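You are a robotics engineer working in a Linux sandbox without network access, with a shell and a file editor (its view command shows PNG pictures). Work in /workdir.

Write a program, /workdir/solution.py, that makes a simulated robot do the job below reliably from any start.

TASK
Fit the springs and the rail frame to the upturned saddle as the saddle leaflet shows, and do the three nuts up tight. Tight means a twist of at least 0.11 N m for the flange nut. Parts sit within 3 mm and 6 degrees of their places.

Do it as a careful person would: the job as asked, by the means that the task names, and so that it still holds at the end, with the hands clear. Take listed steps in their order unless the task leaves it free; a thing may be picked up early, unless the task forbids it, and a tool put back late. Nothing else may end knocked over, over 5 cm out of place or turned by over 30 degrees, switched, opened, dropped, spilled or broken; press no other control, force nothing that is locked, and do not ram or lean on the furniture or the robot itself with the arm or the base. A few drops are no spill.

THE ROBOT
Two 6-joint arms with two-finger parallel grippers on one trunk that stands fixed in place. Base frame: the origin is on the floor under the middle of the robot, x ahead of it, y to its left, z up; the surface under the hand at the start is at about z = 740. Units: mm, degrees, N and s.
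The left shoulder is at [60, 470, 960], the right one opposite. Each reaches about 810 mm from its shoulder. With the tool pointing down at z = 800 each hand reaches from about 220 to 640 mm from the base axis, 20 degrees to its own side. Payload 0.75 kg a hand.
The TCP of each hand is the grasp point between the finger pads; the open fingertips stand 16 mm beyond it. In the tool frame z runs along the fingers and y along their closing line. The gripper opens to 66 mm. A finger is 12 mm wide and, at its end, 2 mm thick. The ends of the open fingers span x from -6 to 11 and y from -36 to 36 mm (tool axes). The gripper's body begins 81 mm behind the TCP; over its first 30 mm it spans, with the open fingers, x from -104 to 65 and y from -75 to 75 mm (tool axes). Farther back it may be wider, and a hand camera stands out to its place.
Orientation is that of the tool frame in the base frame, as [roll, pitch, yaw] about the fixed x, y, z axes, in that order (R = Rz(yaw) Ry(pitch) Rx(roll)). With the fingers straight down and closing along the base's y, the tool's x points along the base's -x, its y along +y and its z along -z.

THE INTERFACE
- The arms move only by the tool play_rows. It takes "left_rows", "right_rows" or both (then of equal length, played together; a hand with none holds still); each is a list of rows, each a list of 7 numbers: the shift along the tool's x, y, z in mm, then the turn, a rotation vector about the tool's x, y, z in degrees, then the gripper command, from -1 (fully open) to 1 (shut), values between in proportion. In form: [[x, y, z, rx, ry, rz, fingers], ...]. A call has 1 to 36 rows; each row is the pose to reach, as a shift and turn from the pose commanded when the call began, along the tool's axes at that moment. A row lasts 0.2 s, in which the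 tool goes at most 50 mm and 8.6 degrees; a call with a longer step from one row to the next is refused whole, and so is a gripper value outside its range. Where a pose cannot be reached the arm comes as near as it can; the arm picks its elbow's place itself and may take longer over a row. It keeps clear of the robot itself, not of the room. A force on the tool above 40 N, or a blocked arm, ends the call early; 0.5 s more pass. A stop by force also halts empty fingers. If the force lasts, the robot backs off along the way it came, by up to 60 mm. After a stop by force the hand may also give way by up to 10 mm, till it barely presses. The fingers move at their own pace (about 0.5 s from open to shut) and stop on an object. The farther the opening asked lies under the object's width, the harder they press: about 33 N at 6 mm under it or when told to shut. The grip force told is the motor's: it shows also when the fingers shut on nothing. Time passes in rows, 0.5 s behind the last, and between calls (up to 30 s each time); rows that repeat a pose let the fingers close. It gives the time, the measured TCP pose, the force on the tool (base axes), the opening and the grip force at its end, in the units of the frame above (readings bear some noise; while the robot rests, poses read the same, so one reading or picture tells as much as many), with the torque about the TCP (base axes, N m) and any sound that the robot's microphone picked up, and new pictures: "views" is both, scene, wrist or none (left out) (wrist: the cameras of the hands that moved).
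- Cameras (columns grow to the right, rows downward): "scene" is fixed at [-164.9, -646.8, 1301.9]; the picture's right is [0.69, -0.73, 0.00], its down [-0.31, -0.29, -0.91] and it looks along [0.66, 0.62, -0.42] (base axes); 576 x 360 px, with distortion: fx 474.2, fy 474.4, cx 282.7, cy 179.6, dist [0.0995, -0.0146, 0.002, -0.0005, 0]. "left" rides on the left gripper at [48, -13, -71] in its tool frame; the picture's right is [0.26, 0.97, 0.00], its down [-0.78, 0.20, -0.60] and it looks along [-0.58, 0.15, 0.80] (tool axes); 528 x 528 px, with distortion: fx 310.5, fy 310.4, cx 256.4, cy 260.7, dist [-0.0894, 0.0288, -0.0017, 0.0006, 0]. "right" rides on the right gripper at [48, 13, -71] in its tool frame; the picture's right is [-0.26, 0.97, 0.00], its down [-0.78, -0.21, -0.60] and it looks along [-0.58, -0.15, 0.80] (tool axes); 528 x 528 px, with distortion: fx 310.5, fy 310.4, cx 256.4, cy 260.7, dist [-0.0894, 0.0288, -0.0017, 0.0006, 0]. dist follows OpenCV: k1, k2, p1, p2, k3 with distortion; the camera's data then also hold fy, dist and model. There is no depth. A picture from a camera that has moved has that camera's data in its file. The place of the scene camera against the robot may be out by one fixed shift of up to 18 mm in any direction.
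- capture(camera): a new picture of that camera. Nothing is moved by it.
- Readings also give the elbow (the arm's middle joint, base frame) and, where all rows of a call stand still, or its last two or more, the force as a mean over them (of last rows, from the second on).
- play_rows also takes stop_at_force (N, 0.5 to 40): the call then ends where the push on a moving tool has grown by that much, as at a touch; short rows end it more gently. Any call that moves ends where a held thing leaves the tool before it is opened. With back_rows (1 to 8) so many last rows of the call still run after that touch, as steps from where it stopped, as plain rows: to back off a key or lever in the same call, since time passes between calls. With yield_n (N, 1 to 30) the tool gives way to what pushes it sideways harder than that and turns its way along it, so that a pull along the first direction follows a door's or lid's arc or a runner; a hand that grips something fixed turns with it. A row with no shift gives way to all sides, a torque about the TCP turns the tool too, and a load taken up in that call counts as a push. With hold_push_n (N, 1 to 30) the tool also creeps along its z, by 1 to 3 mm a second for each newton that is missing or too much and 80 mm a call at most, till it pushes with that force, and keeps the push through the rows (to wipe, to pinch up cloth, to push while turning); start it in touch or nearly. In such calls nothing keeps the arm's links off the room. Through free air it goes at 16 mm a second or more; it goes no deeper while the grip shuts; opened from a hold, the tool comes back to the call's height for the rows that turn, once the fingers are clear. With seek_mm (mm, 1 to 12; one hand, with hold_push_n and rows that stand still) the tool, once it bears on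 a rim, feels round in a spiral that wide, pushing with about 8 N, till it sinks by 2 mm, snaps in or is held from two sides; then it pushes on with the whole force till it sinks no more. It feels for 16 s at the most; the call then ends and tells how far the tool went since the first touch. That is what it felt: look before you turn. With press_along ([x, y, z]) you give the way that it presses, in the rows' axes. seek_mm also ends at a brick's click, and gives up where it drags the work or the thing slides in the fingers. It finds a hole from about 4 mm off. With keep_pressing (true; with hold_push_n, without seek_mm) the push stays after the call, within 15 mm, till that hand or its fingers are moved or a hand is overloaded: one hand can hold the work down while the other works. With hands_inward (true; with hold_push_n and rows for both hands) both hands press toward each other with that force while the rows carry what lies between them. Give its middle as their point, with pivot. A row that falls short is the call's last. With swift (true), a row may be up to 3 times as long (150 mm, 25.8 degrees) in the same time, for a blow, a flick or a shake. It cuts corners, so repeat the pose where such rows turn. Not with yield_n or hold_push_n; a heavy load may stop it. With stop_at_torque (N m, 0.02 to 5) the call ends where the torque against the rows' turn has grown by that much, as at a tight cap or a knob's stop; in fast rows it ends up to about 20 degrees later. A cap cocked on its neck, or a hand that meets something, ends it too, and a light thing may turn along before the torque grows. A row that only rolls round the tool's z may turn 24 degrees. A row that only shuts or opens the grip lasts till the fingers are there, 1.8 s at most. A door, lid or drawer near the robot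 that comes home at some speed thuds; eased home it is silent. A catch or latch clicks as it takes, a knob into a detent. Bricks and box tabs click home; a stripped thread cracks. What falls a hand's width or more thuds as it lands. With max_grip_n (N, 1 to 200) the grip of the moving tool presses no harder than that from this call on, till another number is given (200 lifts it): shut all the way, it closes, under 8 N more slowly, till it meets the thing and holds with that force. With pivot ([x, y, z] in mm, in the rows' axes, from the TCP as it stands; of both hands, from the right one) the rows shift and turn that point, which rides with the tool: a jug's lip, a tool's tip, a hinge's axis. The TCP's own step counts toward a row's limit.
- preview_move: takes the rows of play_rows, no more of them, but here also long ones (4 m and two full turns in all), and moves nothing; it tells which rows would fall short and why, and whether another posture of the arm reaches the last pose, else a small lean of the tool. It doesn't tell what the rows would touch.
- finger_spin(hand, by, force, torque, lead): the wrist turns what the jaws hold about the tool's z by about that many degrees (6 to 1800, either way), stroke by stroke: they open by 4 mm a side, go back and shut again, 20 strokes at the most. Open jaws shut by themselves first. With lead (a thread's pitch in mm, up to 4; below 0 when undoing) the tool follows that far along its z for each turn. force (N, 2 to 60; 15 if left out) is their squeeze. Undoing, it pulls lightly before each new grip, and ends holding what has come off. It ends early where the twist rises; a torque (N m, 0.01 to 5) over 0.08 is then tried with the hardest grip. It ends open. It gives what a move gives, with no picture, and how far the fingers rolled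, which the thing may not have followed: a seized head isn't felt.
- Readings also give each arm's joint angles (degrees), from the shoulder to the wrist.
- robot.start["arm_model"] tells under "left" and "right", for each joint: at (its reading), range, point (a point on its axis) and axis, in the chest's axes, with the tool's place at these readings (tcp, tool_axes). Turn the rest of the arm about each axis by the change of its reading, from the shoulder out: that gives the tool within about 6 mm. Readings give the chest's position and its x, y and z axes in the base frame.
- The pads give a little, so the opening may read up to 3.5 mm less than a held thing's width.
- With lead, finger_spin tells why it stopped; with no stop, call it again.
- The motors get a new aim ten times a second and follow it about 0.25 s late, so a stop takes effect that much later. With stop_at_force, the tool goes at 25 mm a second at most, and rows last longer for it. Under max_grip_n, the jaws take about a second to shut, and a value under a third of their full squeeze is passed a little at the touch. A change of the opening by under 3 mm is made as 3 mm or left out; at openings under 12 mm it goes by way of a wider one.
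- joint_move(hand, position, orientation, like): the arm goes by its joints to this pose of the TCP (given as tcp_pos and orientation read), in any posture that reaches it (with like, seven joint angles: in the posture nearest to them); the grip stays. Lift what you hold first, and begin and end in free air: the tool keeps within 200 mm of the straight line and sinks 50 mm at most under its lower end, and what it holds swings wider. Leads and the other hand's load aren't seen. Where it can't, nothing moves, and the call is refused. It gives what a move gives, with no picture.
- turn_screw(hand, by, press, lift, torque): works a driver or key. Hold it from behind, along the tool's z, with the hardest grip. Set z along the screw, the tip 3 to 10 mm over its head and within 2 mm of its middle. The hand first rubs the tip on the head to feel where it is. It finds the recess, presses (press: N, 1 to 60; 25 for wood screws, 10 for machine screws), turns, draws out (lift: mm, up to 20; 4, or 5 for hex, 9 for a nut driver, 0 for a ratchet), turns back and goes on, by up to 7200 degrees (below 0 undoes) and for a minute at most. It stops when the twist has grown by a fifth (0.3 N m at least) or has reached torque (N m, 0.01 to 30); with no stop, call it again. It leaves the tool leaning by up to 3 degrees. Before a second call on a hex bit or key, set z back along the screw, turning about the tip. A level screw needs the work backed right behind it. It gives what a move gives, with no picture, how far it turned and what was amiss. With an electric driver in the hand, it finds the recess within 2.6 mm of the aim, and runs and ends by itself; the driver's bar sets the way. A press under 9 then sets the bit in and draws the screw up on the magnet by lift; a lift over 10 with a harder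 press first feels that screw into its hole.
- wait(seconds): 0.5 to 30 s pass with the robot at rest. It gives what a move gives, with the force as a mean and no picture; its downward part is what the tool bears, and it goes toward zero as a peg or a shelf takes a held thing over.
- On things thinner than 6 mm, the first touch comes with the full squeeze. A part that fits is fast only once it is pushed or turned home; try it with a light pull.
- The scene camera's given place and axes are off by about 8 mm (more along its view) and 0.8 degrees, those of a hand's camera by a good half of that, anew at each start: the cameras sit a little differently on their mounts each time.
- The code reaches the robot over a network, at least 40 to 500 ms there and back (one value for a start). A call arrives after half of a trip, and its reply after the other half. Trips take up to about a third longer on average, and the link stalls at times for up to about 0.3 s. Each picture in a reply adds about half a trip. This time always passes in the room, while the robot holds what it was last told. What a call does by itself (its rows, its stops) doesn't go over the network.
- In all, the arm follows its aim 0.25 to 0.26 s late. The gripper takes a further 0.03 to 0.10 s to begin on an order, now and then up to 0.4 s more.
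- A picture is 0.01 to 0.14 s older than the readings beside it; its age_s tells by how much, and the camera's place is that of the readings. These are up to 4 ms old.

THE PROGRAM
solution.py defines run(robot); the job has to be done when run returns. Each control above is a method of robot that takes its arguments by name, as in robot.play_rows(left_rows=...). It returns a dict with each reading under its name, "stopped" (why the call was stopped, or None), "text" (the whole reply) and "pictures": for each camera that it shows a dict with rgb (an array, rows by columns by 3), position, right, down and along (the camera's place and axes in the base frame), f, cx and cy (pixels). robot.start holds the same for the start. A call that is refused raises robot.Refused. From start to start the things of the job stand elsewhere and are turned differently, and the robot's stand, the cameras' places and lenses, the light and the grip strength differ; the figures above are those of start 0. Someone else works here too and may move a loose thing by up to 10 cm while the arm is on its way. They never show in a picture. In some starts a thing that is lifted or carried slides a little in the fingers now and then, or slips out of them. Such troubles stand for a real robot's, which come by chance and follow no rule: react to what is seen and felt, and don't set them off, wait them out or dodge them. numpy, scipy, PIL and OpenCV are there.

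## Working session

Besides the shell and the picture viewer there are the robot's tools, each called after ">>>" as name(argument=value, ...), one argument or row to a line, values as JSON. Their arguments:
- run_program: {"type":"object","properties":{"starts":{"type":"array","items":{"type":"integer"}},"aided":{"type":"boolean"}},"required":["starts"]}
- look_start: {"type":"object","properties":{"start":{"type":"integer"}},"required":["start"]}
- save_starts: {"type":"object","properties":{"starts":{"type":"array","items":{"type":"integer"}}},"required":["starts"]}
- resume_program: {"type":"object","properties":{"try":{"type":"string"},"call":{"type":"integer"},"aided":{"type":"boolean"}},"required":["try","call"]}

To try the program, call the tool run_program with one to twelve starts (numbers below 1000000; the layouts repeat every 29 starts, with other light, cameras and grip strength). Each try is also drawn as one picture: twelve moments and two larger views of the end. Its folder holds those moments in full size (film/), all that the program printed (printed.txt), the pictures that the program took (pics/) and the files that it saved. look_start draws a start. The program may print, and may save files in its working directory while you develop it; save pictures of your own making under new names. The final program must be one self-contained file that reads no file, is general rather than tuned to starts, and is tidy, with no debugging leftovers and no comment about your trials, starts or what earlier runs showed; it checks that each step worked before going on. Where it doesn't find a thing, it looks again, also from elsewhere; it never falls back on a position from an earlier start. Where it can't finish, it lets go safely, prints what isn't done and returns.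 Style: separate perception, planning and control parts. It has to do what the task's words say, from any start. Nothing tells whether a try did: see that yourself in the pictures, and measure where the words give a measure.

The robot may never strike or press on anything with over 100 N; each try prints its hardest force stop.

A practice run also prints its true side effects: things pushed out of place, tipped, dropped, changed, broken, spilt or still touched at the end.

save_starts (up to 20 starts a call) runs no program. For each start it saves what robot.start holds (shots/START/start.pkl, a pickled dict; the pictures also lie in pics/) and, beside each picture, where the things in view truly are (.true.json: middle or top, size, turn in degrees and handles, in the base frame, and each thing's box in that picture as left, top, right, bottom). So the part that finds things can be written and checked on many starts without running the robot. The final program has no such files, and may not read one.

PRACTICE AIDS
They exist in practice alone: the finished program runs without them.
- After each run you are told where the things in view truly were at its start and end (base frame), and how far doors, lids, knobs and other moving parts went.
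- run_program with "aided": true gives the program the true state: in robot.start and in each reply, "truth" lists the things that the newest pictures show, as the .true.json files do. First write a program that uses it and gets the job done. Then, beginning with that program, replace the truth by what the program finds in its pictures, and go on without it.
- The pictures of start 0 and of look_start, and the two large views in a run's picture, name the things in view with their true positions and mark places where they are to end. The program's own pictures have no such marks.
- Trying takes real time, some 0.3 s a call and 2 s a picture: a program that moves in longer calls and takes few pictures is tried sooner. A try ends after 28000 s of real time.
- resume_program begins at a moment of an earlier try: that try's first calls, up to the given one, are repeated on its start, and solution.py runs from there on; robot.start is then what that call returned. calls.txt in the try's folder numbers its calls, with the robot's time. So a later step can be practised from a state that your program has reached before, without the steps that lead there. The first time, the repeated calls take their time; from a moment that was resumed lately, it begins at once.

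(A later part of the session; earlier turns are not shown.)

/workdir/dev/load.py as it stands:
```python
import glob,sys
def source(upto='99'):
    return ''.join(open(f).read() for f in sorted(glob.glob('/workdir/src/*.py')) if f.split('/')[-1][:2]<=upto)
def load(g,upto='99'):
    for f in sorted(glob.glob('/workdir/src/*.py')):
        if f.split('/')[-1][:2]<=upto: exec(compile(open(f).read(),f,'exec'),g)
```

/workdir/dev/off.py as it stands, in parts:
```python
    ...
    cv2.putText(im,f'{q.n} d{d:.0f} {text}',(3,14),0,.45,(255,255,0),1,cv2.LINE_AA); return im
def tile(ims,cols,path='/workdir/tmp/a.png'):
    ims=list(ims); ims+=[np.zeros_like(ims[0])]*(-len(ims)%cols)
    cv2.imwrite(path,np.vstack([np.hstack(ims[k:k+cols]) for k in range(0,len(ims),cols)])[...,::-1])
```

>>> run_program(
  starts=[240,241,242,243,244,245,246,247,248,249,250,251],
  aided=false,
)

```text
start 240: the program ran to its end; ended at 1288 s after 421 calls; force stops 0; side effects: none; picture: runs/034_start240/film.png
truly, at the start (base frame, mm): spring cup middle [385.0, 200.0, 761.0], turned -90.0 degrees; spring cup middle [385.0, 340.0, 757.0], turned -90.0 degrees; large coil spring middle [468.0, 401.0, 770.0], turned -83.0 degrees; spring cup middle [460.0, 200.0, 761.0], turned -90.0 degrees; spring cup middle [460.0, 340.0, 757.0], turned -90.0 degrees; large coil spring middle [605.0, 304.0, 779.0], turned 117.0 degrees; small nose spring middle [611.0, 71.0, 769.0], turned -168.0 degrees; rail frame middle [361.0, -266.0, 763.0], turned 84.0 degrees; cross brace middle [550.0, 295.0, 760.0], turned -90.0 degrees; flange nut middle [555.0, -167.0, 762.0], turned -90.0 degrees; flange nut middle [555.0, -229.0, 762.0], turned -90.0 degrees; flange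 nut middle [555.0, -291.0, 762.0], turned -90.0 degrees; saddle top middle [455.0, 15.0, 805.0], turned -90.0 degrees; saddle board middle [480.0, 10.0, 764.0], turned -90.0 degrees
truly, at the end (base frame, mm): spring cup middle [393.0, 90.0, 776.0], turned -75.0 degrees; spring cup middle [393.0, 90.0, 833.0], turned -26.0 degrees; large coil spring middle [392.0, 89.0, 805.0], turned -115.0 degrees; spring cup middle [513.0, 89.0, 776.0], turned 0.0 degrees; spring cup middle [513.0, 88.0, 833.0], turned -45.0 degrees; large coil spring middle [512.0, 89.0, 805.0], turned 95.0 degrees; small nose spring middle [451.0, -80.0, 792.0], turned -171.0 degrees; rail frame middle [452.0, 4.0, 837.0], turned -91.0 degrees; cross brace middle [452.0, 90.0, 843.0], turned -1.0 degrees; flange nut middle [393.0, 90.0, 851.0], turned 101.0 degrees; flange nut middle [513.0, 89.0, 851.0], turned -159.0 degrees; flange nut middle [452.0, -81.0, 821.0], turned 107.0 degrees; cage nut middle [590.0, -515.0, 761.0], turned -90.0 degrees; cage nut middle [590.0, -580.0, 761.0], turned -90.0 degrees; saddle top middle [452.0, 14.0, 805.0], turned -90.0 degrees
Setback: the left arm was stopped on its way.
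The saddle is assembled and its three nuts are tight.

start 241: the program ran to its end; ended at 1329 s after 425 calls; force stops 0; side effects: none; picture: runs/034_start241/film.png
truly, at the start (base frame, mm): spring cup middle [385.0, 100.0, 761.0], turned -90.0 degrees; spring cup middle [385.0, 240.0, 757.0], turned -90.0 degrees; large coil spring middle [304.0, -136.0, 770.0], turned 164.0 degrees; spring cup middle [460.0, 100.0, 761.0], turned -90.0 degrees; spring cup middle [460.0, 240.0, 757.0], turned -90.0 degrees; large coil spring middle [309.0, 207.0, 770.0], turned 24.0 degrees; small nose spring middle [308.0, 37.0, 760.0], turned 124.0 degrees; rail frame middle [440.0, -341.0, 782.0], turned -90.0 degrees; cross brace middle [550.0, 195.0, 760.0], turned -90.0 degrees; flange nut middle [555.0, -267.0, 762.0], turned -90.0 degrees; flange nut middle [555.0, -329.0, 762.0], turned -90.0 degrees; flange nut middle [555.0, -391.0, 762.0], turned -90.0 degrees; saddle top middle [455.0, -85.0, 805.0], turned -90.0 degrees; saddle board middle [480.0, -90.0, 764.0], turned -90.0 degrees
truly, at the end (base frame, mm): spring cup middle [514.0, -10.0, 776.0], turned -121.0 degrees; spring cup middle [394.0, -8.0, 833.0], turned -166.0 degrees; large coil spring middle [513.0, -10.0, 805.0], turned 178.0 degrees; spring cup middle [394.0, -8.0, 776.0], turned -74.0 degrees; spring cup middle [514.0, -9.0, 833.0], turned -166.0 degrees; large coil spring middle [395.0, -8.0, 805.0], turned -35.0 degrees; small nose spring middle [452.0, -179.0, 792.0], turned 82.0 degrees; rail frame middle [453.0, -94.0, 837.0], turned -91.0 degrees; cross brace middle [454.0, -8.0, 843.0], turned -1.0 degrees; flange nut middle [514.0, -9.0, 851.0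], turned -125.0 degrees; flange nut middle [394.0, -8.0, 851.0], turned 177.0 degrees; flange nut middle [452.0, -179.0, 821.0], turned -96.0 degrees; saddle board middle [480.0, -90.0, 764.0], turned -90.0 degrees; saddle top middle [453.0, -84.0, 805.0], turned -91.0 degrees
Setback: the nose spring is not where it was.
The saddle is assembled and its three nuts are tight.

start 242: the program ran to its end; ended at 989 s after 332 calls; force stops 0; side effects: none; picture: runs/034_start242/film.png
truly, at the start (base frame, mm): spring cup middle [335.0, 150.0, 761.0], turned -90.0 degrees; spring cup middle [335.0, 290.0, 757.0], turned -90.0 degrees; large coil spring middle [365.0, 218.0, 779.0], turned 46.0 degrees; spring cup middle [410.0, 150.0, 761.0], turned -90.0 degrees; spring cup middle [410.0, 290.0, 757.0], turned -90.0 degrees; large coil spring middle [295.0, 353.0, 770.0], turned 177.0 degrees; small nose spring middle [557.0, -102.0, 769.0], turned -159.0 degrees; rail frame middle [358.0, -346.0, 761.0], turned 36.0 degrees; cross brace middle [500.0, 245.0, 760.0], turned -90.0 degrees; flange nut middle [505.0, -217.0, 762.0], turned -90.0 degrees; flange nut middle [505.0, -279.0, 762.0], turned -90.0 degrees; flange nut middle [505.0, -341.0, 762.0], turned -90.0 degrees; saddle top middle [405.0, -35.0, 805.0], turned -90.0 degrees; saddle board middle [430.0, -40.0, 764.0], turned -90.0 degrees; folded orange t-shirt middle [725.0, 242.0, 771.0], turned -89.0 degrees; folded orange t-shirt middle [730.0, 248.0, 750.0], turned -91.0 degrees
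truly, at the end (base frame, mm): spring cup middle [344.0, 43.0, 776.0], turned -1.0 degrees; spring cup middle [344.0, 42.0, 833.0], turned -122.0 degrees; large coil spring middle [464.0, 40.0, 805.0], turned 27.0 degrees; spring cup middle [464.0, 39.0, 776.0], turned -45.0 degrees; spring cup middle [464.0, 40.0, 833.0], turned -151.0 degrees; large coil spring middle [344.0, 43.0, 805.0], turned 147.0 degrees; small nose spring middle [401.0, -129.0, 792.0], turned -139.0 degrees; rail frame middle [402.0, -45.0, 837.0], turned -91.0 degrees; cross brace middle [404.0, 42.0, 843.0], turned -1.0 degrees; flange nut middle [401.0, -129.0, 821.0], turned -79.0 degrees; flange nut middle [345.0, 42.0, 851.0], turned -150.0 degrees; dust shield middle [605.0, -565.0, 759.0], turned -90.0 degrees; saddle leaflet middle [700.0, -315.0, 873.0], turned -90.0 degrees; saddle board middle [429.0, -39.0, 764.0], turned -90.0 degrees
The saddle is assembled and its three nuts are tight.

start 243: the program ran to its end; ended at 1170 s after 395 calls; force stops 0; side effects: none; picture: runs/034_start243/film.png
truly, at the start (base frame, mm): spring cup middle [385.0, 200.0, 761.0], turned -90.0 degrees; spring cup middle [385.0, 340.0, 757.0], turned -90.0 degrees; large coil spring middle [600.0, 357.0, 779.0], turned 4.0 degrees; spring cup middle [460.0, 200.0, 761.0], turned -90.0 degrees; spring cup middle [460.0, 340.0, 757.0], turned -90.0 degrees; large coil spring middle [460.0, 270.0, 779.0], turned -90.0 degrees; small nose spring middle [600.0, 156.0, 769.0], turned 172.0 degrees; rail frame middle [440.0, -241.0, 782.0], turned -90.0 degrees; cross brace middle [550.0, 295.0, 760.0], turned -90.0 degrees; flange nut middle [555.0, -167.0,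 762.0], turned -90.0 degrees; flange nut middle [555.0, -229.0, 762.0], turned -90.0 degrees; flange nut middle [555.0, -291.0, 762.0], turned -90.0 degrees; saddle top middle [455.0, 15.0, 805.0], turned -90.0 degrees; saddle board middle [480.0, 10.0, 764.0], turned -90.0 degrees
truly, at the end (base frame, mm): spring cup middle [393.0, 91.0, 776.0], turned -76.0 degrees; spring cup middle [393.0, 90.0, 833.0], turned -106.0 degrees; large coil spring middle [513.0, 90.0, 805.0], turned -22.0 degrees; spring cup middle [513.0, 90.0, 776.0], turned 13.0 degrees; spring cup middle [513.0, 89.0, 833.0], turned -76.0 degrees; large coil spring middle [393.0, 91.0, 805.0], turned -111.0 degrees; small nose spring middle [452.0, -79.0, 792.0], turned -179.0 degrees; rail frame middle [452.0, 5.0, 837.0], turned -91.0 degrees; cross brace middle [453.0, 91.0, 843.0], turned 0.0 degrees; flange nut middle [393.0, 91.0, 851.0], turned 125.0 degrees; flange nut middle [513.0, 90.0, 851.0], turned 142.0 degrees; flange nut middle [452.0, -80.0, 821.0], turned -80.0 degrees; cage nut middle [590.0, -515.0, 761.0], turned -90.0 degrees; saddle top middle [453.0, 15.0, 805.0], turned -90.0 degrees; dust shield middle [655.0, -515.0, 759.0], turned -90.0 degrees
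Setback: the large spring is not where it was.
The saddle is assembled and its three nuts are tight.

start 244: the program ran to its end; ended at 1036 s after 344 calls; force stops 0; side effects: none; picture: runs/034_start244/film.png
truly, at the start (base frame, mm): spring cup middle [335.0, 150.0, 761.0], turned -90.0 degrees; spring cup middle [335.0, 290.0, 757.0], turned -90.0 degrees; large coil spring middle [258.0, 125.0, 770.0], turned 134.0 degrees; spring cup middle [410.0, 150.0, 761.0], turned -90.0 degrees; spring cup middle [410.0, 290.0, 757.0], turned -90.0 degrees; large coil spring middle [566.0, 22.0, 779.0], turned -142.0 degrees; small nose spring middle [563.0, 247.0, 769.0], turned 158.0 degrees; rail frame middle [344.0, -305.0, 764.0], turned -78.0 degrees; cross brace middle [500.0, 245.0, 760.0], turned -90.0 degrees; flange nut middle [505.0, -217.0, 762.0], turned -90.0 degrees; flange nut middle [505.0, -279.0, 762.0], turned -90.0 degrees; flange nut middle [505.0, -341.0, 762.0], turned -90.0 degrees; saddle top middle [405.0, -35.0, 805.0], turned -90.0 degrees; saddle board middle [430.0, -40.0, 764.0], turned -90.0 degrees
truly, at the end (base frame, mm): spring cup middle [345.0, 41.0, 776.0], turned -89.0 degrees; large coil spring middle [464.0, 39.0, 805.0], turned 165.0 degrees; spring cup middle [465.0, 39.0, 776.0], turned -60.0 degrees; spring cup middle [345.0, 41.0, 833.0], turned -121.0 degrees; large coil spring middle [345.0, 42.0, 805.0], turned -123.0 degrees; small nose spring middle [402.0, -129.0, 792.0], turned 82.0 degrees; rail frame middle [403.0, -46.0, 837.0], turned -91.0 degrees; cross brace middle [405.0, 41.0, 843.0], turned -1.0 degrees; flange nut middle [345.0, 41.0, 851.0], turned -145.0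 degrees; flange nut middle [402.0, -130.0, 821.0], turned -82.0 degrees; dust shield middle [605.0, -565.0, 759.0], turned -90.0 degrees; saddle leaflet middle [700.0, -315.0, 873.0], turned -90.0 degrees; saddle board middle [429.0, -40.0, 764.0], turned -90.0 degrees
The saddle is assembled and its three nuts are tight.

start 245: the program ran to its end; ended at 1162 s after 424 calls; force stops 0; side effects: none; picture: runs/034_start245/film.png
truly, at the start (base frame, mm): spring cup middle [385.0, 100.0, 761.0], turned -90.0 degrees; spring cup middle [385.0, 240.0, 757.0], turned -90.0 degrees; large coil spring middle [302.0, 151.0, 770.0], turned -178.0 degrees; spring cup middle [460.0, 100.0, 761.0], turned -90.0 degrees; spring cup middle [460.0, 240.0, 757.0], turned -90.0 degrees; large coil spring middle [305.0, 278.0, 770.0], turned -43.0 degrees; small nose spring middle [612.0, -69.0, 769.0], turned -145.0 degrees; rail frame middle [405.0, -420.0, 761.0], turned 78.0 degrees; cross brace middle [550.0, 195.0, 760.0], turned -90.0 degrees; flange nut middle [555.0, -267.0, 762.0], turned -90.0 degrees; flange nut middle [555.0, -329.0, 762.0], turned -90.0 degrees; flange nut middle [555.0, -391.0, 762.0], turned -90.0 degrees; saddle top middle [455.0, -85.0, 805.0], turned -90.0 degrees; saddle board middle [480.0, -90.0, 764.0], turned -90.0 degrees
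truly, at the end (base frame, mm): spring cup middle [513.0, -9.0, 776.0], turned -120.0 degrees; spring cup middle [393.0, -9.0, 833.0], turned -165.0 degrees; large coil spring middle [512.0, -10.0, 805.0], turned 153.0 degrees; spring cup middle [393.0, -9.0, 776.0], turned -76.0 degrees; spring cup middle [513.0, -10.0, 833.0], turned -165.0 degrees; large coil spring middle [393.0, -9.0, 805.0], turned -133.0 degrees; small nose spring middle [452.0, -179.0, 792.0], turned -104.0 degrees; rail frame middle [453.0, -95.0, 837.0], turned -90.0 degrees; cross brace middle [453.0, -8.0, 843.0], turned 0.0 degrees; flange nut middle [453.0, -179.0, 821.0], turned -97.0 degrees; flange nut middle [514.0, -9.0, 851.0], turned -171.0 degrees; saddle board middle [480.0, -90.0, 764.0], turned -90.0 degrees; saddle top middle [453.0, -84.0, 805.0], turned -90.0 degrees
The saddle is assembled and its three nuts are tight.

start 246: the program ran to its end; ended at 1241 s after 418 calls; force stops 0; side effects: none; picture: runs/034_start246/film.png
truly, at the start (base frame, mm): spring cup middle [335.0, 50.0, 761.0], turned -90.0 degrees; spring cup middle [335.0, 190.0, 757.0], turned -90.0 degrees; large coil spring middle [394.0, 253.0, 770.0], turned -91.0 degrees; spring cup middle [410.0, 50.0, 761.0], turned -90.0 degrees; spring cup middle [410.0, 190.0, 757.0], turned -90.0 degrees; large coil spring middle [464.0, 251.0, 770.0], turned 81.0 degrees; small nose spring middle [274.0, 258.0, 760.0], turned -121.0 degrees; rail frame middle [365.0, -443.0, 764.0], turned -6.0 degrees; cross brace middle [500.0, 145.0, 760.0], turned -90.0 degrees; flange nut middle [505.0, -317.0, 762.0], turned -90.0 degrees; flange nut middle [505.0, -379.0, 762.0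], turned -90.0 degrees; flange nut middle [505.0, -441.0, 762.0], turned -90.0 degrees; saddle top middle [405.0, -135.0, 805.0], turned -90.0 degrees; saddle board middle [430.0, -140.0, 764.0], turned -90.0 degrees
truly, at the end (base frame, mm): spring cup middle [463.0, -60.0, 776.0], turned -120.0 degrees; spring cup middle [343.0, -59.0, 833.0], turned -45.0 degrees; large coil spring middle [342.0, -58.0, 805.0], turned -47.0 degrees; spring cup middle [343.0, -59.0, 776.0], turned -76.0 degrees; spring cup middle [463.0, -59.0, 833.0], turned -45.0 degrees; large coil spring middle [462.0, -59.0, 805.0], turned 124.0 degrees; small nose spring middle [403.0, -229.0, 792.0], turned -141.0 degrees; rail frame middle [403.0, -145.0, 837.0], turned -90.0 degrees; cross brace middle [402.0, -58.0, 843.0], turned 0.0 degrees; flange nut middle [403.0, -229.0, 821.0], turned -94.0 degrees; flange nut middle [463.0, -59.0, 851.0], turned -167.0 degrees; flange nut middle [343.0, -59.0, 851.0], turned -80.0 degrees; saddle board middle [430.0, -140.0, 764.0], turned -90.0 degrees; saddle top middle [403.0, -134.0, 805.0], turned -90.0 degrees; saddle leaflet middle [700.0, -415.0, 873.0], turned -90.0 degrees
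Setback: the large spring is not where it was.
The saddle is assembled and its three nuts are tight.

start 247: the program ran to its end; ended at 1281 s after 390 calls; force stops 0; side effects: none; picture: runs/034_start247/film.png
truly, at the start (base frame, mm): spring cup middle [385.0, 200.0, 761.0], turned -90.0 degrees; spring cup middle [385.0, 340.0, 757.0], turned -90.0 degrees; large coil spring middle [305.0, 354.0, 770.0], turned -154.0 degrees; spring cup middle [460.0, 200.0, 761.0], turned -90.0 degrees; spring cup middle [460.0, 340.0, 757.0], turned -90.0 degrees; large coil spring middle [396.0, 407.0, 770.0], turned 119.0 degrees; small nose spring middle [593.0, 99.0, 769.0], turned -2.0 degrees; rail frame middle [440.0, -241.0, 782.0], turned -90.0 degrees; cross brace middle [550.0, 295.0, 760.0], turned -90.0 degrees; flange nut middle [555.0, -167.0, 762.0], turned -90.0 degrees; flange nut middle [555.0, -229.0, 762.0], turned -90.0 degrees; flange nut middle [555.0, -291.0, 762.0], turned -90.0 degrees; saddle top middle [455.0, 15.0, 805.0], turned -90.0 degrees; saddle board middle [480.0, 10.0, 764.0], turned -90.0 degrees
truly, at the end (base frame, mm): spring cup middle [395.0, 90.0, 776.0], turned -76.0 degrees; spring cup middle [395.0, 90.0, 833.0], turned -120.0 degrees; large coil spring middle [394.0, 90.0, 805.0], turned -169.0 degrees; spring cup middle [515.0, 88.0, 833.0], turned -168.0 degrees; large coil spring middle [515.0, 88.0, 805.0], turned 14.0 degrees; rail frame middle [454.0, 4.0, 837.0], turned -91.0 degrees; cross brace middle [455.0, 90.0, 843.0], turned -1.0 degrees; flange nut middle [515.0, 88.0, 851.0], turned 144.0 degrees; flange nut middle [395.0, 90.0, 851.0], turned -92.0 degrees; cage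 nut middle [590.0, -515.0, 761.0], turned -90.0 degrees; cage nut middle [590.0, -580.0, 761.0], turned -90.0 degrees; saddle top middle [454.0, 13.0, 805.0], turned -91.0 degrees; dust shield middle [655.0, -515.0, 759.0], turned -90.0 degrees
Setback: the flange nut is not held rightly.
The saddle is assembled and its three nuts are tight.

start 248: the program ran to its end; ended at 1086 s after 351 calls; force stops 0; side effects: none; picture: runs/034_start248/film.png
truly, at the start (base frame, mm): spring cup middle [335.0, 50.0, 761.0], turned -90.0 degrees; spring cup middle [335.0, 190.0, 757.0], turned -90.0 degrees; large coil spring middle [279.0, 254.0, 774.0], turned -86.0 degrees; spring cup middle [410.0, 50.0, 761.0], turned -90.0 degrees; spring cup middle [410.0, 190.0, 757.0], turned -90.0 degrees; large coil spring middle [253.0, -92.0, 770.0], turned -54.0 degrees; small nose spring middle [259.0, 123.0, 760.0], turned -41.0 degrees; rail frame middle [357.0, -483.0, 763.0], turned -12.0 degrees; cross brace middle [500.0, 145.0, 760.0], turned -90.0 degrees; flange nut middle [505.0, -317.0, 762.0], turned -90.0 degrees; flange nut middle [505.0, -379.0, 762.0], turned -90.0 degrees; flange nut middle [505.0, -441.0, 762.0], turned -90.0 degrees; saddle top middle [405.0, -135.0, 805.0], turned -90.0 degrees; saddle board middle [430.0, -140.0, 764.0], turned -90.0 degrees; saddle leaflet middle [700.0, -415.0, 873.0], turned -90.0 degrees
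truly, at the end (base frame, mm): spring cup middle [463.0, -60.0, 776.0], turned -120.0 degrees; spring cup middle [343.0, -61.0, 833.0], turned -45.0 degrees; large coil spring middle [342.0, -60.0, 805.0], turned 124.0 degrees; spring cup middle [342.0, -61.0, 776.0], turned -2.0 degrees; spring cup middle [463.0, -61.0, 833.0], turned -169.0 degrees; large coil spring middle [462.0, -61.0, 805.0], turned -84.0 degrees; small nose spring middle [403.0, -230.0, 792.0], turned -59.0 degrees; rail frame middle [403.0, -147.0, 837.0], turned -90.0 degrees; cross brace middle [402.0, -60.0, 843.0], turned 0.0 degrees; flange nut middle [403.0, -231.0, 821.0], turned -96.0 degrees; flange nut middle [343.0, -61.0, 851.0], turned -178.0 degrees; flange nut middle [463.0, -60.0, 851.0], turned -167.0 degrees; saddle board middle [430.0, -140.0, 764.0], turned -90.0 degrees; saddle top middle [403.0, -136.0, 805.0], turned -90.0 degrees; saddle leaflet middle [700.0, -415.0, 873.0], turned -90.0 degrees; cage nut middle [540.0, -665.0, 761.0], turned -90.0 degrees
The saddle is assembled and its three nuts are tight.

start 249: the program ran to its end; ended at 1116 s after 382 calls; force stops 0; side effects: none; picture: runs/034_start249/film.png
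truly, at the start (base frame, mm): spring cup middle [385.0, 200.0, 761.0], turned -90.0 degrees; spring cup middle [385.0, 340.0, 757.0], turned -90.0 degrees; large coil spring middle [308.0, 56.0, 774.0], turned 111.0 degrees; spring cup middle [460.0, 200.0, 761.0], turned -90.0 degrees; spring cup middle [460.0, 340.0, 757.0], turned -90.0 degrees; large coil spring middle [495.0, 269.0, 779.0], turned 116.0 degrees; small nose spring middle [620.0, 119.0, 769.0], turned 7.0 degrees; rail frame middle [418.0, -267.0, 769.0], turned -70.0 degrees; cross brace middle [550.0, 295.0, 760.0], turned -90.0 degrees; flange nut middle [555.0, -167.0, 762.0], turned -90.0 degrees; flange nut middle [555.0, -229.0, 762.0], turned -90.0 degrees; flange nut middle [555.0, -291.0, 762.0], turned -90.0 degrees; saddle top middle [455.0, 15.0, 805.0], turned -90.0 degrees; saddle board middle [480.0, 10.0, 764.0], turned -90.0 degrees
truly, at the end (base frame, mm): spring cup middle [396.0, 91.0, 776.0], turned -90.0 degrees; large coil spring middle [516.0, 88.0, 805.0], turned 96.0 degrees; spring cup middle [516.0, 88.0, 776.0], turned -76.0 degrees; spring cup middle [396.0, 91.0, 833.0], turned -138.0 degrees; large coil spring middle [396.0, 91.0, 805.0], turned 91.0 degrees; small nose spring middle [452.0, -80.0, 792.0], turned 18.0 degrees; rail frame middle [454.0, 4.0, 837.0], turned -91.0 degrees; cross brace middle [456.0, 90.0, 843.0], turned -2.0 degrees; flange nut middle [452.0, -80.0, 821.0], turned -91.0 degrees; flange nut middle [397.0, 91.0, 851.0], turned -83.0 degrees; cage nut middle [590.0, -515.0, 761.0], turned -90.0 degrees; saddle top middle [455.0, 14.0, 805.0], turned -92.0 degrees; dust shield middle [655.0, -515.0, 759.0], turned -90.0 degrees
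The saddle is assembled and its three nuts are tight.

start 250: the program ran to its end; ended at 1085 s after 351 calls; force stops 0; side effects: none; picture: runs/034_start250/film.png
truly, at the start (base frame, mm): spring cup middle [335.0, 50.0, 761.0], turned -90.0 degrees; spring cup middle [335.0, 190.0, 757.0], turned -90.0 degrees; large coil spring middle [545.0, -72.0, 779.0], turned -36.0 degrees; spring cup middle [410.0, 50.0, 761.0], turned -90.0 degrees; spring cup middle [410.0, 190.0, 757.0], turned -90.0 degrees; large coil spring middle [255.0, 64.0, 774.0], turned -41.0 degrees; small nose spring middle [290.0, 253.0, 760.0], turned -49.0 degrees; rail frame middle [362.0, -431.0, 763.0], turned -30.0 degrees; cross brace middle [500.0, 145.0, 760.0], turned -90.0 degrees; flange nut middle [505.0, -317.0, 762.0], turned -90.0 degrees; flange nut middle [505.0, -379.0, 762.0], turned -90.0 degrees; flange nut middle [505.0, -441.0, 762.0], turned -90.0 degrees; saddle top middle [405.0, -135.0, 805.0], turned -90.0 degrees; saddle board middle [430.0, -140.0, 764.0], turned -90.0 degrees
truly, at the end (base frame, mm): spring cup middle [463.0, -60.0, 776.0], turned -135.0 degrees; spring cup middle [343.0, -59.0, 833.0], turned -45.0 degrees; large coil spring middle [344.0, -60.0, 805.0], turned -19.0 degrees; spring cup middle [344.0, -59.0, 776.0], turned -64.0 degrees; spring cup middle [463.0, -60.0, 833.0], turned -165.0 degrees; large coil spring middle [464.0, -59.0, 805.0], turned -136.0 degrees; small nose spring middle [403.0, -229.0, 792.0], turned -71.0 degrees; rail frame middle [403.0, -145.0, 837.0], turned -90.0 degrees; cross brace middle [403.0, -59.0, 843.0], turned 0.0 degrees; flange nut middle [403.0, -230.0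, 821.0], turned -93.0 degrees; flange nut middle [343.0, -59.0, 851.0], turned -167.0 degrees; saddle board middle [430.0, -140.0, 764.0], turned -90.0 degrees; saddle top middle [403.0, -135.0, 805.0], turned -90.0 degrees; saddle leaflet middle [700.0, -415.0, 873.0], turned -90.0 degrees; cage nut middle [540.0, -665.0, 761.0], turned -90.0 degrees
Setback: the flange nut on the nose stud is not seen in its place.
The saddle is assembled and its three nuts are tight.

start 251: the program ran to its end; ended at 1241 s after 398 calls; force stops 0; side effects: none; picture: runs/034_start251/film.png
truly, at the start (base frame, mm): spring cup middle [335.0, 150.0, 761.0], turned -90.0 degrees; spring cup middle [335.0, 290.0, 757.0], turned -90.0 degrees; large coil spring middle [410.0, 218.0, 779.0], turned -21.0 degrees; spring cup middle [410.0, 150.0, 761.0], turned -90.0 degrees; spring cup middle [410.0, 290.0, 757.0], turned -90.0 degrees; large coil spring middle [259.0, 185.0, 770.0], turned -44.0 degrees; small nose spring middle [463.0, 133.0, 769.0], turned -20.0 degrees; rail frame middle [377.0, -313.0, 764.0], turned 104.0 degrees; cross brace middle [500.0, 245.0, 760.0], turned -90.0 degrees; flange nut middle [505.0, -217.0, 762.0], turned -90.0 degrees; flange nut middle [505.0, -279.0, 762.0], turned -90.0 degrees; flange nut middle [505.0, -341.0, 762.0], turned -90.0 degrees; saddle top middle [405.0, -35.0, 805.0], turned -90.0 degrees; saddle board middle [430.0, -40.0, 764.0], turned -90.0 degrees; saddle leaflet middle [700.0, -315.0, 873.0], turned -90.0 degrees
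truly, at the end (base frame, mm): spring cup middle [463.0, 39.0, 833.0], turned 180.0 degrees; large coil spring middle [462.0, 40.0, 805.0], turned -37.0 degrees; spring cup middle [343.0, 40.0, 776.0], turned -59.0 degrees; spring cup middle [342.0, 40.0, 833.0], turned -120.0 degrees; large coil spring middle [343.0, 40.0, 805.0], turned -45.0 degrees; small nose spring middle [402.0, -130.0, 792.0], turned 11.0 degrees; rail frame middle [402.0, -46.0, 837.0], turned -90.0 degrees; cross brace middle [402.0, 40.0, 843.0], turned 180.0 degrees; flange nut middle [463.0, 39.0, 851.0], turned -122.0 degrees; flange nut middle [343.0, 40.0, 851.0], turned -150.0 degrees; flange nut middle [402.0, -130.0, 821.0], turned -77.0 degrees; cage nut middle [540.0, -565.0, 761.0], turned -90.0 degrees; cage nut middle [540.0, -630.0, 761.0], turned -90.0 degrees; dust shield middle [605.0, -565.0, 759.0], turned -90.0 degrees; saddle leaflet middle [700.0, -315.0, 873.0], turned -90.0 degrees; saddle board middle [429.0, -40.0, 764.0], turned -90.0 degrees
Setback: the right arm was stopped on its way.
Setback: the left arm was stopped on its way.
Setback: the flange nut on the nose stud is not seen in its place.
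The saddle is assembled and its three nuts are tight.
```

```bash
cd /workdir && cmp solution.py old/solution_034.py && ls runs/034_start240 runs/034_start240/film | head -40; head -c 1500 runs/034_start240/calls.txt; echo; grep -n -i -E "stop|reach|block" runs/034_start240/calls.txt | grep -v stop_at_torque | cut -c1-260 | head; echo; cat runs/034_start251/printed.txt
```

```text
runs/034_start240:
calls.txt
film
film.png
pics
printed.txt
solution.py

runs/034_start240/film:
00_0s.png
01_55s.png
02_114s.png
03_150s.png
04_213s.png
05_304s.png
06_439s.png
07_605s.png
08_836s.png
09_982s.png
10_1150s.png
11_1288s.png
1 2.1 s joint_move
2 3.5 s joint_move
3 4.4 s play_rows
4 7.7 s play_rows
5 10.9 s play_rows
6 14.2 s play_rows
7 17.6 s play_rows
8 20.2 s joint_move
9 21.0 s play_rows
10 23.9 s play_rows
11 27.1 s play_rows
12 30.4 s play_rows
13 33.7 s play_rows
14 55.2 s play_rows
15 58.9 s play_rows
16 62.6 s play_rows
17 66.4 s play_rows
18 76.8 s play_rows
19 80.7 s play_rows
20 84.5 s play_rows
21 96.2 s play_rows
22 100.1 s play_rows
23 108.2 s play_rows
24 110.7 s play_rows
25 113.0 s play_rows
26 114.1 s play_rows
27 116.3 s play_rows
28 121.5 s play_rows
29 123.3 s play_rows
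30 125.1 s play_rows
31 127.8 s play_rows
32 132.2 s play_rows
33 133.9 s play_rows
34 135.0 s play_rows
35 137.3 s play_rows
36 142.5 s play_rows
37 145.1 s play_rows
38 147.4 s play_rows
39 148.8 s play_rows
40 150.4 s play_rows
41 152.7 s play_rows
42 155.8 s play_rows
43 157.6 s play_rows
44 160.5 s play_rows
45 165.0 s play_rows
46 166.6 s play_rows
47 167.7 s play_rows
48 169.9 s play_rows
49 175.5 s play_rows
50 178.1 s play_rows
51 180.8 s play_rows
52 182.3 s play_rows
53 184.6 s play_rows
54 188.5 s play_rows
55 190.4 s play_rows
56 193.3 s play_rows
57 196.7 s play_rows
58 198.4 s play_rows
59 201.3 s play_rows
60 203.2 s play_rows
61 204.8 s play_rows
62 207.7 s play_rows
63 209.8 s play_rows
64 211.4 s play_rows
65 213.3 s play_rows
66 215.1 s play_rows
67 218.0 s play_rows
68 219.7 s play_rows
69 220.7 s play_rows
70 223.0 s play_rows
71 226.6 s play_rows
72 230.3 s play_rows
73 233.9 s play_row

Setback: the right arm was stopped on its way.
Setback: the left arm was stopped on its way.
Setback: the flange nut on the nose stud is not seen in its place.
The saddle is assembled and its three nuts are tight.
```

View /workdir/runs/034_start247/film.png

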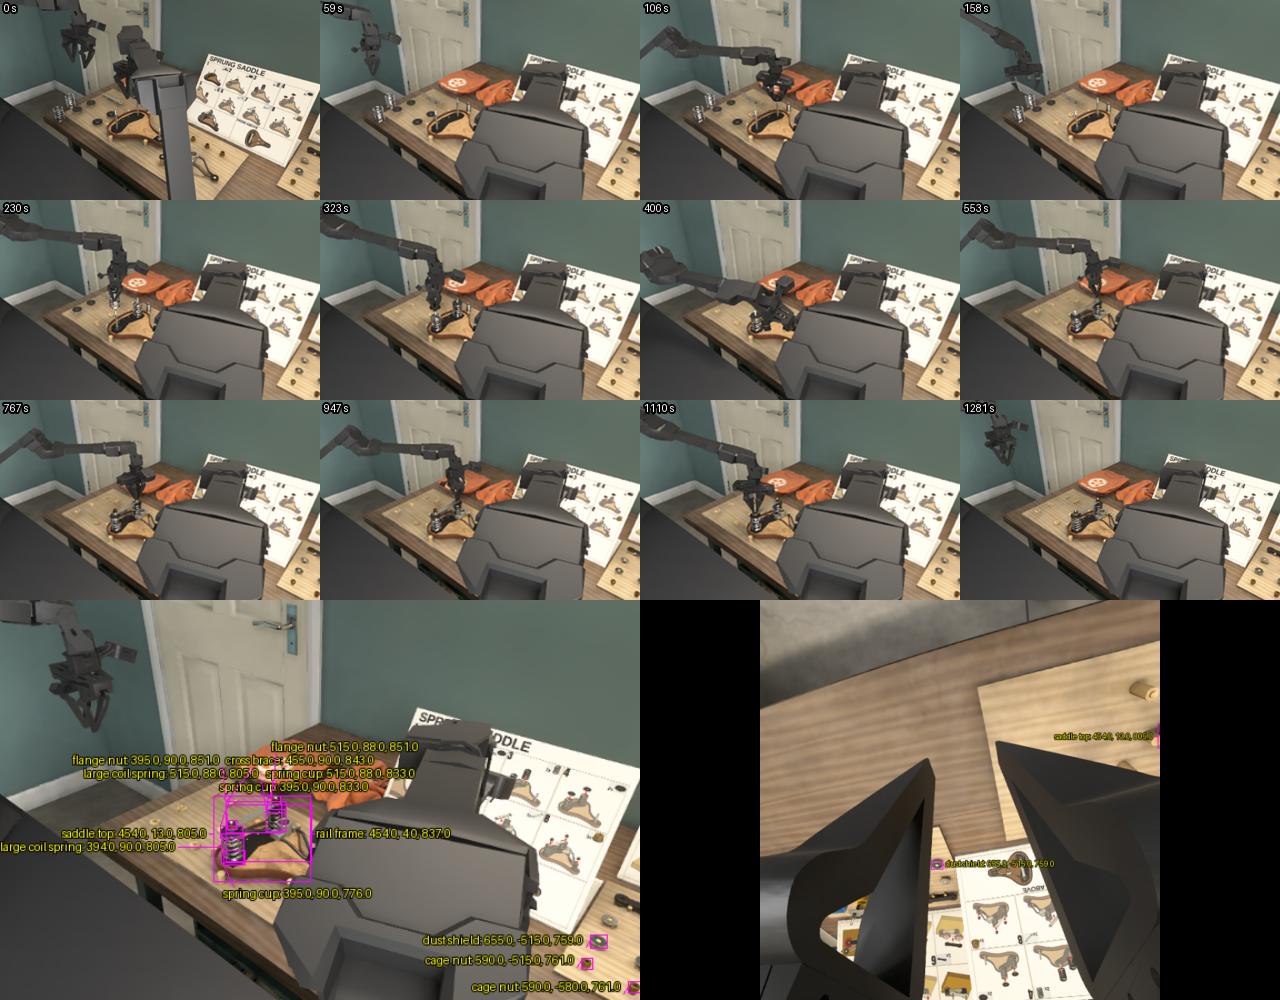

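```bash
cd /workdir && ls runs/034_start247/pics | wc -l; ls runs/034_start247/pics | tail -12; cat runs/034_start247/pics/$(ls runs/034_start247/pics | grep json | tail -1) | head -c 900; echo; for s in 240 251; do echo == $s; grep -n joint_move runs/034_start$s/calls.txt | tr '\n' ';'; echo; done; cat dev/verify.py; cat dev/dev_solution.py
```

```text
382
420_right.json
420_right.png
422_right.json
422_right.png
424_right.json
424_right.png
426_right.json
426_right.png
433_right.json
433_right.png
443_right.json
443_right.png
{"position": [486.1, -112.0, 928.5], "right": [-0.6237, -0.7815, -0.0159], "down": [-0.6258, 0.4871, 0.6091], "along": [-0.4683, 0.3898, -0.7929], "f": 310.5, "cx": 256.4, "cy": 260.7, "fy": 310.4, "dist": [-0.0894, 0.0288, -0.0017, 0.0006, 0], "model": "radial", "age_s": 0.055}
== 240
1:1 2.1 s joint_move;2:2 3.5 s joint_move;8:8 20.2 s joint_move;101:101 307.6 s joint_move;318:318 936.4 s joint_move;359:359 1093.0 s joint_move;407:407 1259.8 s joint_move;
== 251
1:1 1.7 s joint_move;2:2 3.2 s joint_move;9:9 23.3 s joint_move;136:136 389.2 s joint_move;173:173 505.8 s joint_move;302:302 912.1 s joint_move;343:343 1059.6 s joint_move;385:385 1211.3 s joint_move;
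# verify.py RUN : the last logged truth of each place on the saddle, and the twists at the end of each tightening
from off import *
import re
for d in sorted(glob.glob(f'/workdir/runs/{sys.argv[1]}_start*')):
    r=d.split('/')[-1].replace('start',''); last={}; sad=None
    for e in getlog(r):
        if e['kind']!='call': continue
        T=e['reply'].get('truth') or []
        for t in T:
            if t['name']=='saddle top': sad=t
        for t in T:
            if sad and any(k in t['name'] for k in ('spring','flange nut','brace','frame')):
                c=spin(2,-(sad['yaw']+90))@(np.array(t['centre'])-np.array(sad['centre']))
                if abs(c[0])<70 and -105<c[1]<90:
                    last[t['name'],int(np.sign(round(c[0]/60))),t['name']=='spring cup' and c[2]>0]=(c,t['tilt'],e['call'])
    want={'spring cup':None,'large coil spring':0,'small nose spring':-13,'rail frame':32,'cross brace':38,'flange nut':None}; bad=[]
    for (n,s,up),(c,tilt,call) in last.items():
        z=want[n] if want[n] is not None else (28 if up else -29) if n=='spring cup' else (46 if s else 16)
        y=-10 if n=='rail frame' else 76 if s or n=='cross brace' else -94.5
        if length(c[:2]-(60*s,y))>2.9 or abs(c[2]-z)>1.1 or tilt>3: bad.append(f'{n} {s} {f(c-(60*s,y,z))} tilt {tilt} c{call}')
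    tr=open(d+'/trace.txt').read()
    tw=[re.findall(r'tw (-?[\d.]+)',b.split('TIGHT ')[0])[-2:] for b in tr.split('TIGHTEN')[1:] if 'TIGHT True' in b.split('STROKE')[0]]
    print(r,len(last),'places',bad,tw,'slips',tr.count('left the tool'))
import sys; sys.path.insert(0,'/workdir/dev')
import load, hooks; load.load(globals())
open('source.py','w').write(load.source())
run_job=run
def run(robot): hooks.main(globals(),robot)
```

```bash
cd /workdir && for s in 240 251; do echo == $s; cut -d' ' -f4- runs/034_start$s/calls.txt | sort | uniq -c; ls runs/034_start$s/pics | grep png | sed 's/.png//;s/_left/L/;s/_right/R/;s/_scene/S/' | tr '\n' ' '; echo; done; sed -n 92,104p runs/034_start240/calls.txt; sed -n 128,138p runs/034_start251/calls.txt;  sed -n 165,175p runs/034_start251/calls.txt
```

```text
== 240
      7 joint_move
    414 play_rows
000L 000R 000S 003L 004L 006L 007L 009L 012R 013R 014R 016R 017R 021L 022L 024L 025L 027L 028L 030L 032L 033L 035L 039L 042L 043L 044L 045L 049L 050L 052L 057L 059L 060L 062L 065L 067L 068L 072L 074L 076L 077L 078L 079L 082L 083L 085L 086L 088L 089L 092L 093L 095L 096L 097L 099L 103L 106L 107L 108L 109L 113L 114L 115L 116L 117L 119L 124L 130L 131L 132L 133L 134R 136R 137R 138R 140L 141L 143L 144L 146L 147L 148L 149L 150L 152L 155L 157L 158L 159L 163L 164L 165L 168L 170L 171L 173L 174L 175L 176L 179L 180L 181L 186L 188L 189L 190L 191L 192L 195L 197L 198L 199L 201R 202R 205R 209R 210R 211R 212R 213R 214R 215R 216R 220R 222L 223L 226L 229L 230L 231L 232L 235L 237R 238R 241R 244R 245R 246R 249R 251L 252L 256L 258L 259L 260L 261L 262L 263L 264L 266L 267L 268L 269L 270L 271L 274L 275L 276L 277L 278L 281L 283R 284R 288R 291R 292R 295R 296R 297R 300R 302R 303R 306R 310L 316L 321L 328L 330L 337L 343L 347L 352L 356L 359L 361L 368L 378L 380L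 383L 386L 388L 390L 392L 394L 397L 399L 401L 403L 405L 412L 425L 428R 431R 433R 436R 438R 440R 442R 445R 449R 451R 453R 456R 462R 472R 
== 251
      8 joint_move
    390 play_rows
000L 000R 000S 003L 004L 006L 007L 009L 013R 014R 016R 017R 019R 020R 022R 023R 027L 028L 032L 035L 037L 038L 039L 041L 042L 046L 047L 049L 053L 055L 057L 058L 059L 060L 064L 065L 067L 070L 073L 074L 076L 077L 078L 082L 083L 084L 086L 087L 088L 092L 094L 096L 097L 098L 099L 103L 104L 105L 107L 108L 109L 113L 115L 116L 117L 119L 122L 123L 124L 128L 130L 131L 132L 134L 135L 136L 139L 140L 142L 145L 147L 148L 150L 151L 152L 155L 158R 159R 160R 161R 162R 166R 172L 173L 175L 176L 178R 179R 180R 181R 183R 184R 185R 186R 188R 191R 193R 194R 195R 196R 198R 201R 203L 204L 207L 213L 214L 215L 216L 218R 219R 221R 222R 223L 224L 225L 227R 229R 230R 232L 233L 237L 240L 241L 242L 243L 244L 246L 247L 248L 251L 254R 255R 258R 260R 261R 262R 265R 266R 268R 272R 274R 275R 276R 279R 280R 281R 285R 287R 288R 291R 293R 294R 296L 299L 304L 309L 316L 319L 323L 328L 330L 334L 339L 343L 345L 347L 354L 365L 367L 370L 374L 376L 378L 380L 382L 385L 387L 389L 391L 397L 411L 414R 417R 420R 423R 425R 427R 429R 431R 434R 436R 442R 451R 
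92 291.0 s play_rows
93 293.3 s play_rows
94 294.8 s play_rows
95 296.4 s play_rows
96 298.0 s play_rows
97 300.3 s play_rows
98 303.4 s play_rows
99 304.4 s play_rows
100 306.7 s play_rows
101 307.6 s joint_move
102 310.3 s play_rows
103 313.3 s play_rows
104 316.4 s play_rows
128 374.0 s play_rows
129 376.5 s play_rows
130 379.1 s play_rows
131 380.2 s play_rows
132 382.4 s play_rows
133 384.6 s play_rows
134 385.8 s play_rows
135 388.3 s play_rows
136 389.2 s joint_move
137 392.1 s play_rows
138 395.6 s play_rows
165 490.7 s play_rows
166 493.4 s play_rows
167 495.7 s play_rows
168 496.8 s play_rows
169 499.1 s play_rows
170 501.1 s play_rows
171 502.0 s play_rows
172 504.9 s play_rows
173 505.8 s joint_move
174 509.3 s play_rows
175 512.5 s play_rows
```

```bash
cd /workdir && cat > dev/sheet.py <<'EOF'
# sheet.py RUN first last [cols] [size]
import sys, glob, cv2, numpy as np
run, a, b = sys.argv[1], int(sys.argv[2]), int(sys.argv[3]); cols = int(sys.argv[4]) if len(sys.argv)>4 else 5; size=int(sys.argv[5]) if len(sys.argv)>5 else 300
ims=[]
for p in sorted(glob.glob(f'/workdir/runs/{run}/pics/*.png')):
    n=p.split('/')[-1]
    if a<=int(n[:3])<=b:
        im=cv2.resize(cv2.imread(p),(size,size),interpolation=cv2.INTER_AREA); cv2.putText(im,n[:5],(4,18),0,0.6,(0,255,255),2); ims.append(im)
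while len(ims)%cols: ims.append(np.zeros_like(ims[0]))
cv2.imwrite(sys.argv[6] if len(sys.argv)>6 else '/workdir/tmp/a.png',np.vstack([np.hstack(ims[i:i+cols]) for i in range(0,len(ims),cols)]))
EOF
python3 dev/sheet.py 034_start240 106 133 5 300 tmp/a.png; python3 dev/sheet.py 034_start251 155 176 5 300 tmp/b.png; python3 dev/sheet.py 034_start251 198 219 5 300 tmp/c.png
```

```text
(no output)
```

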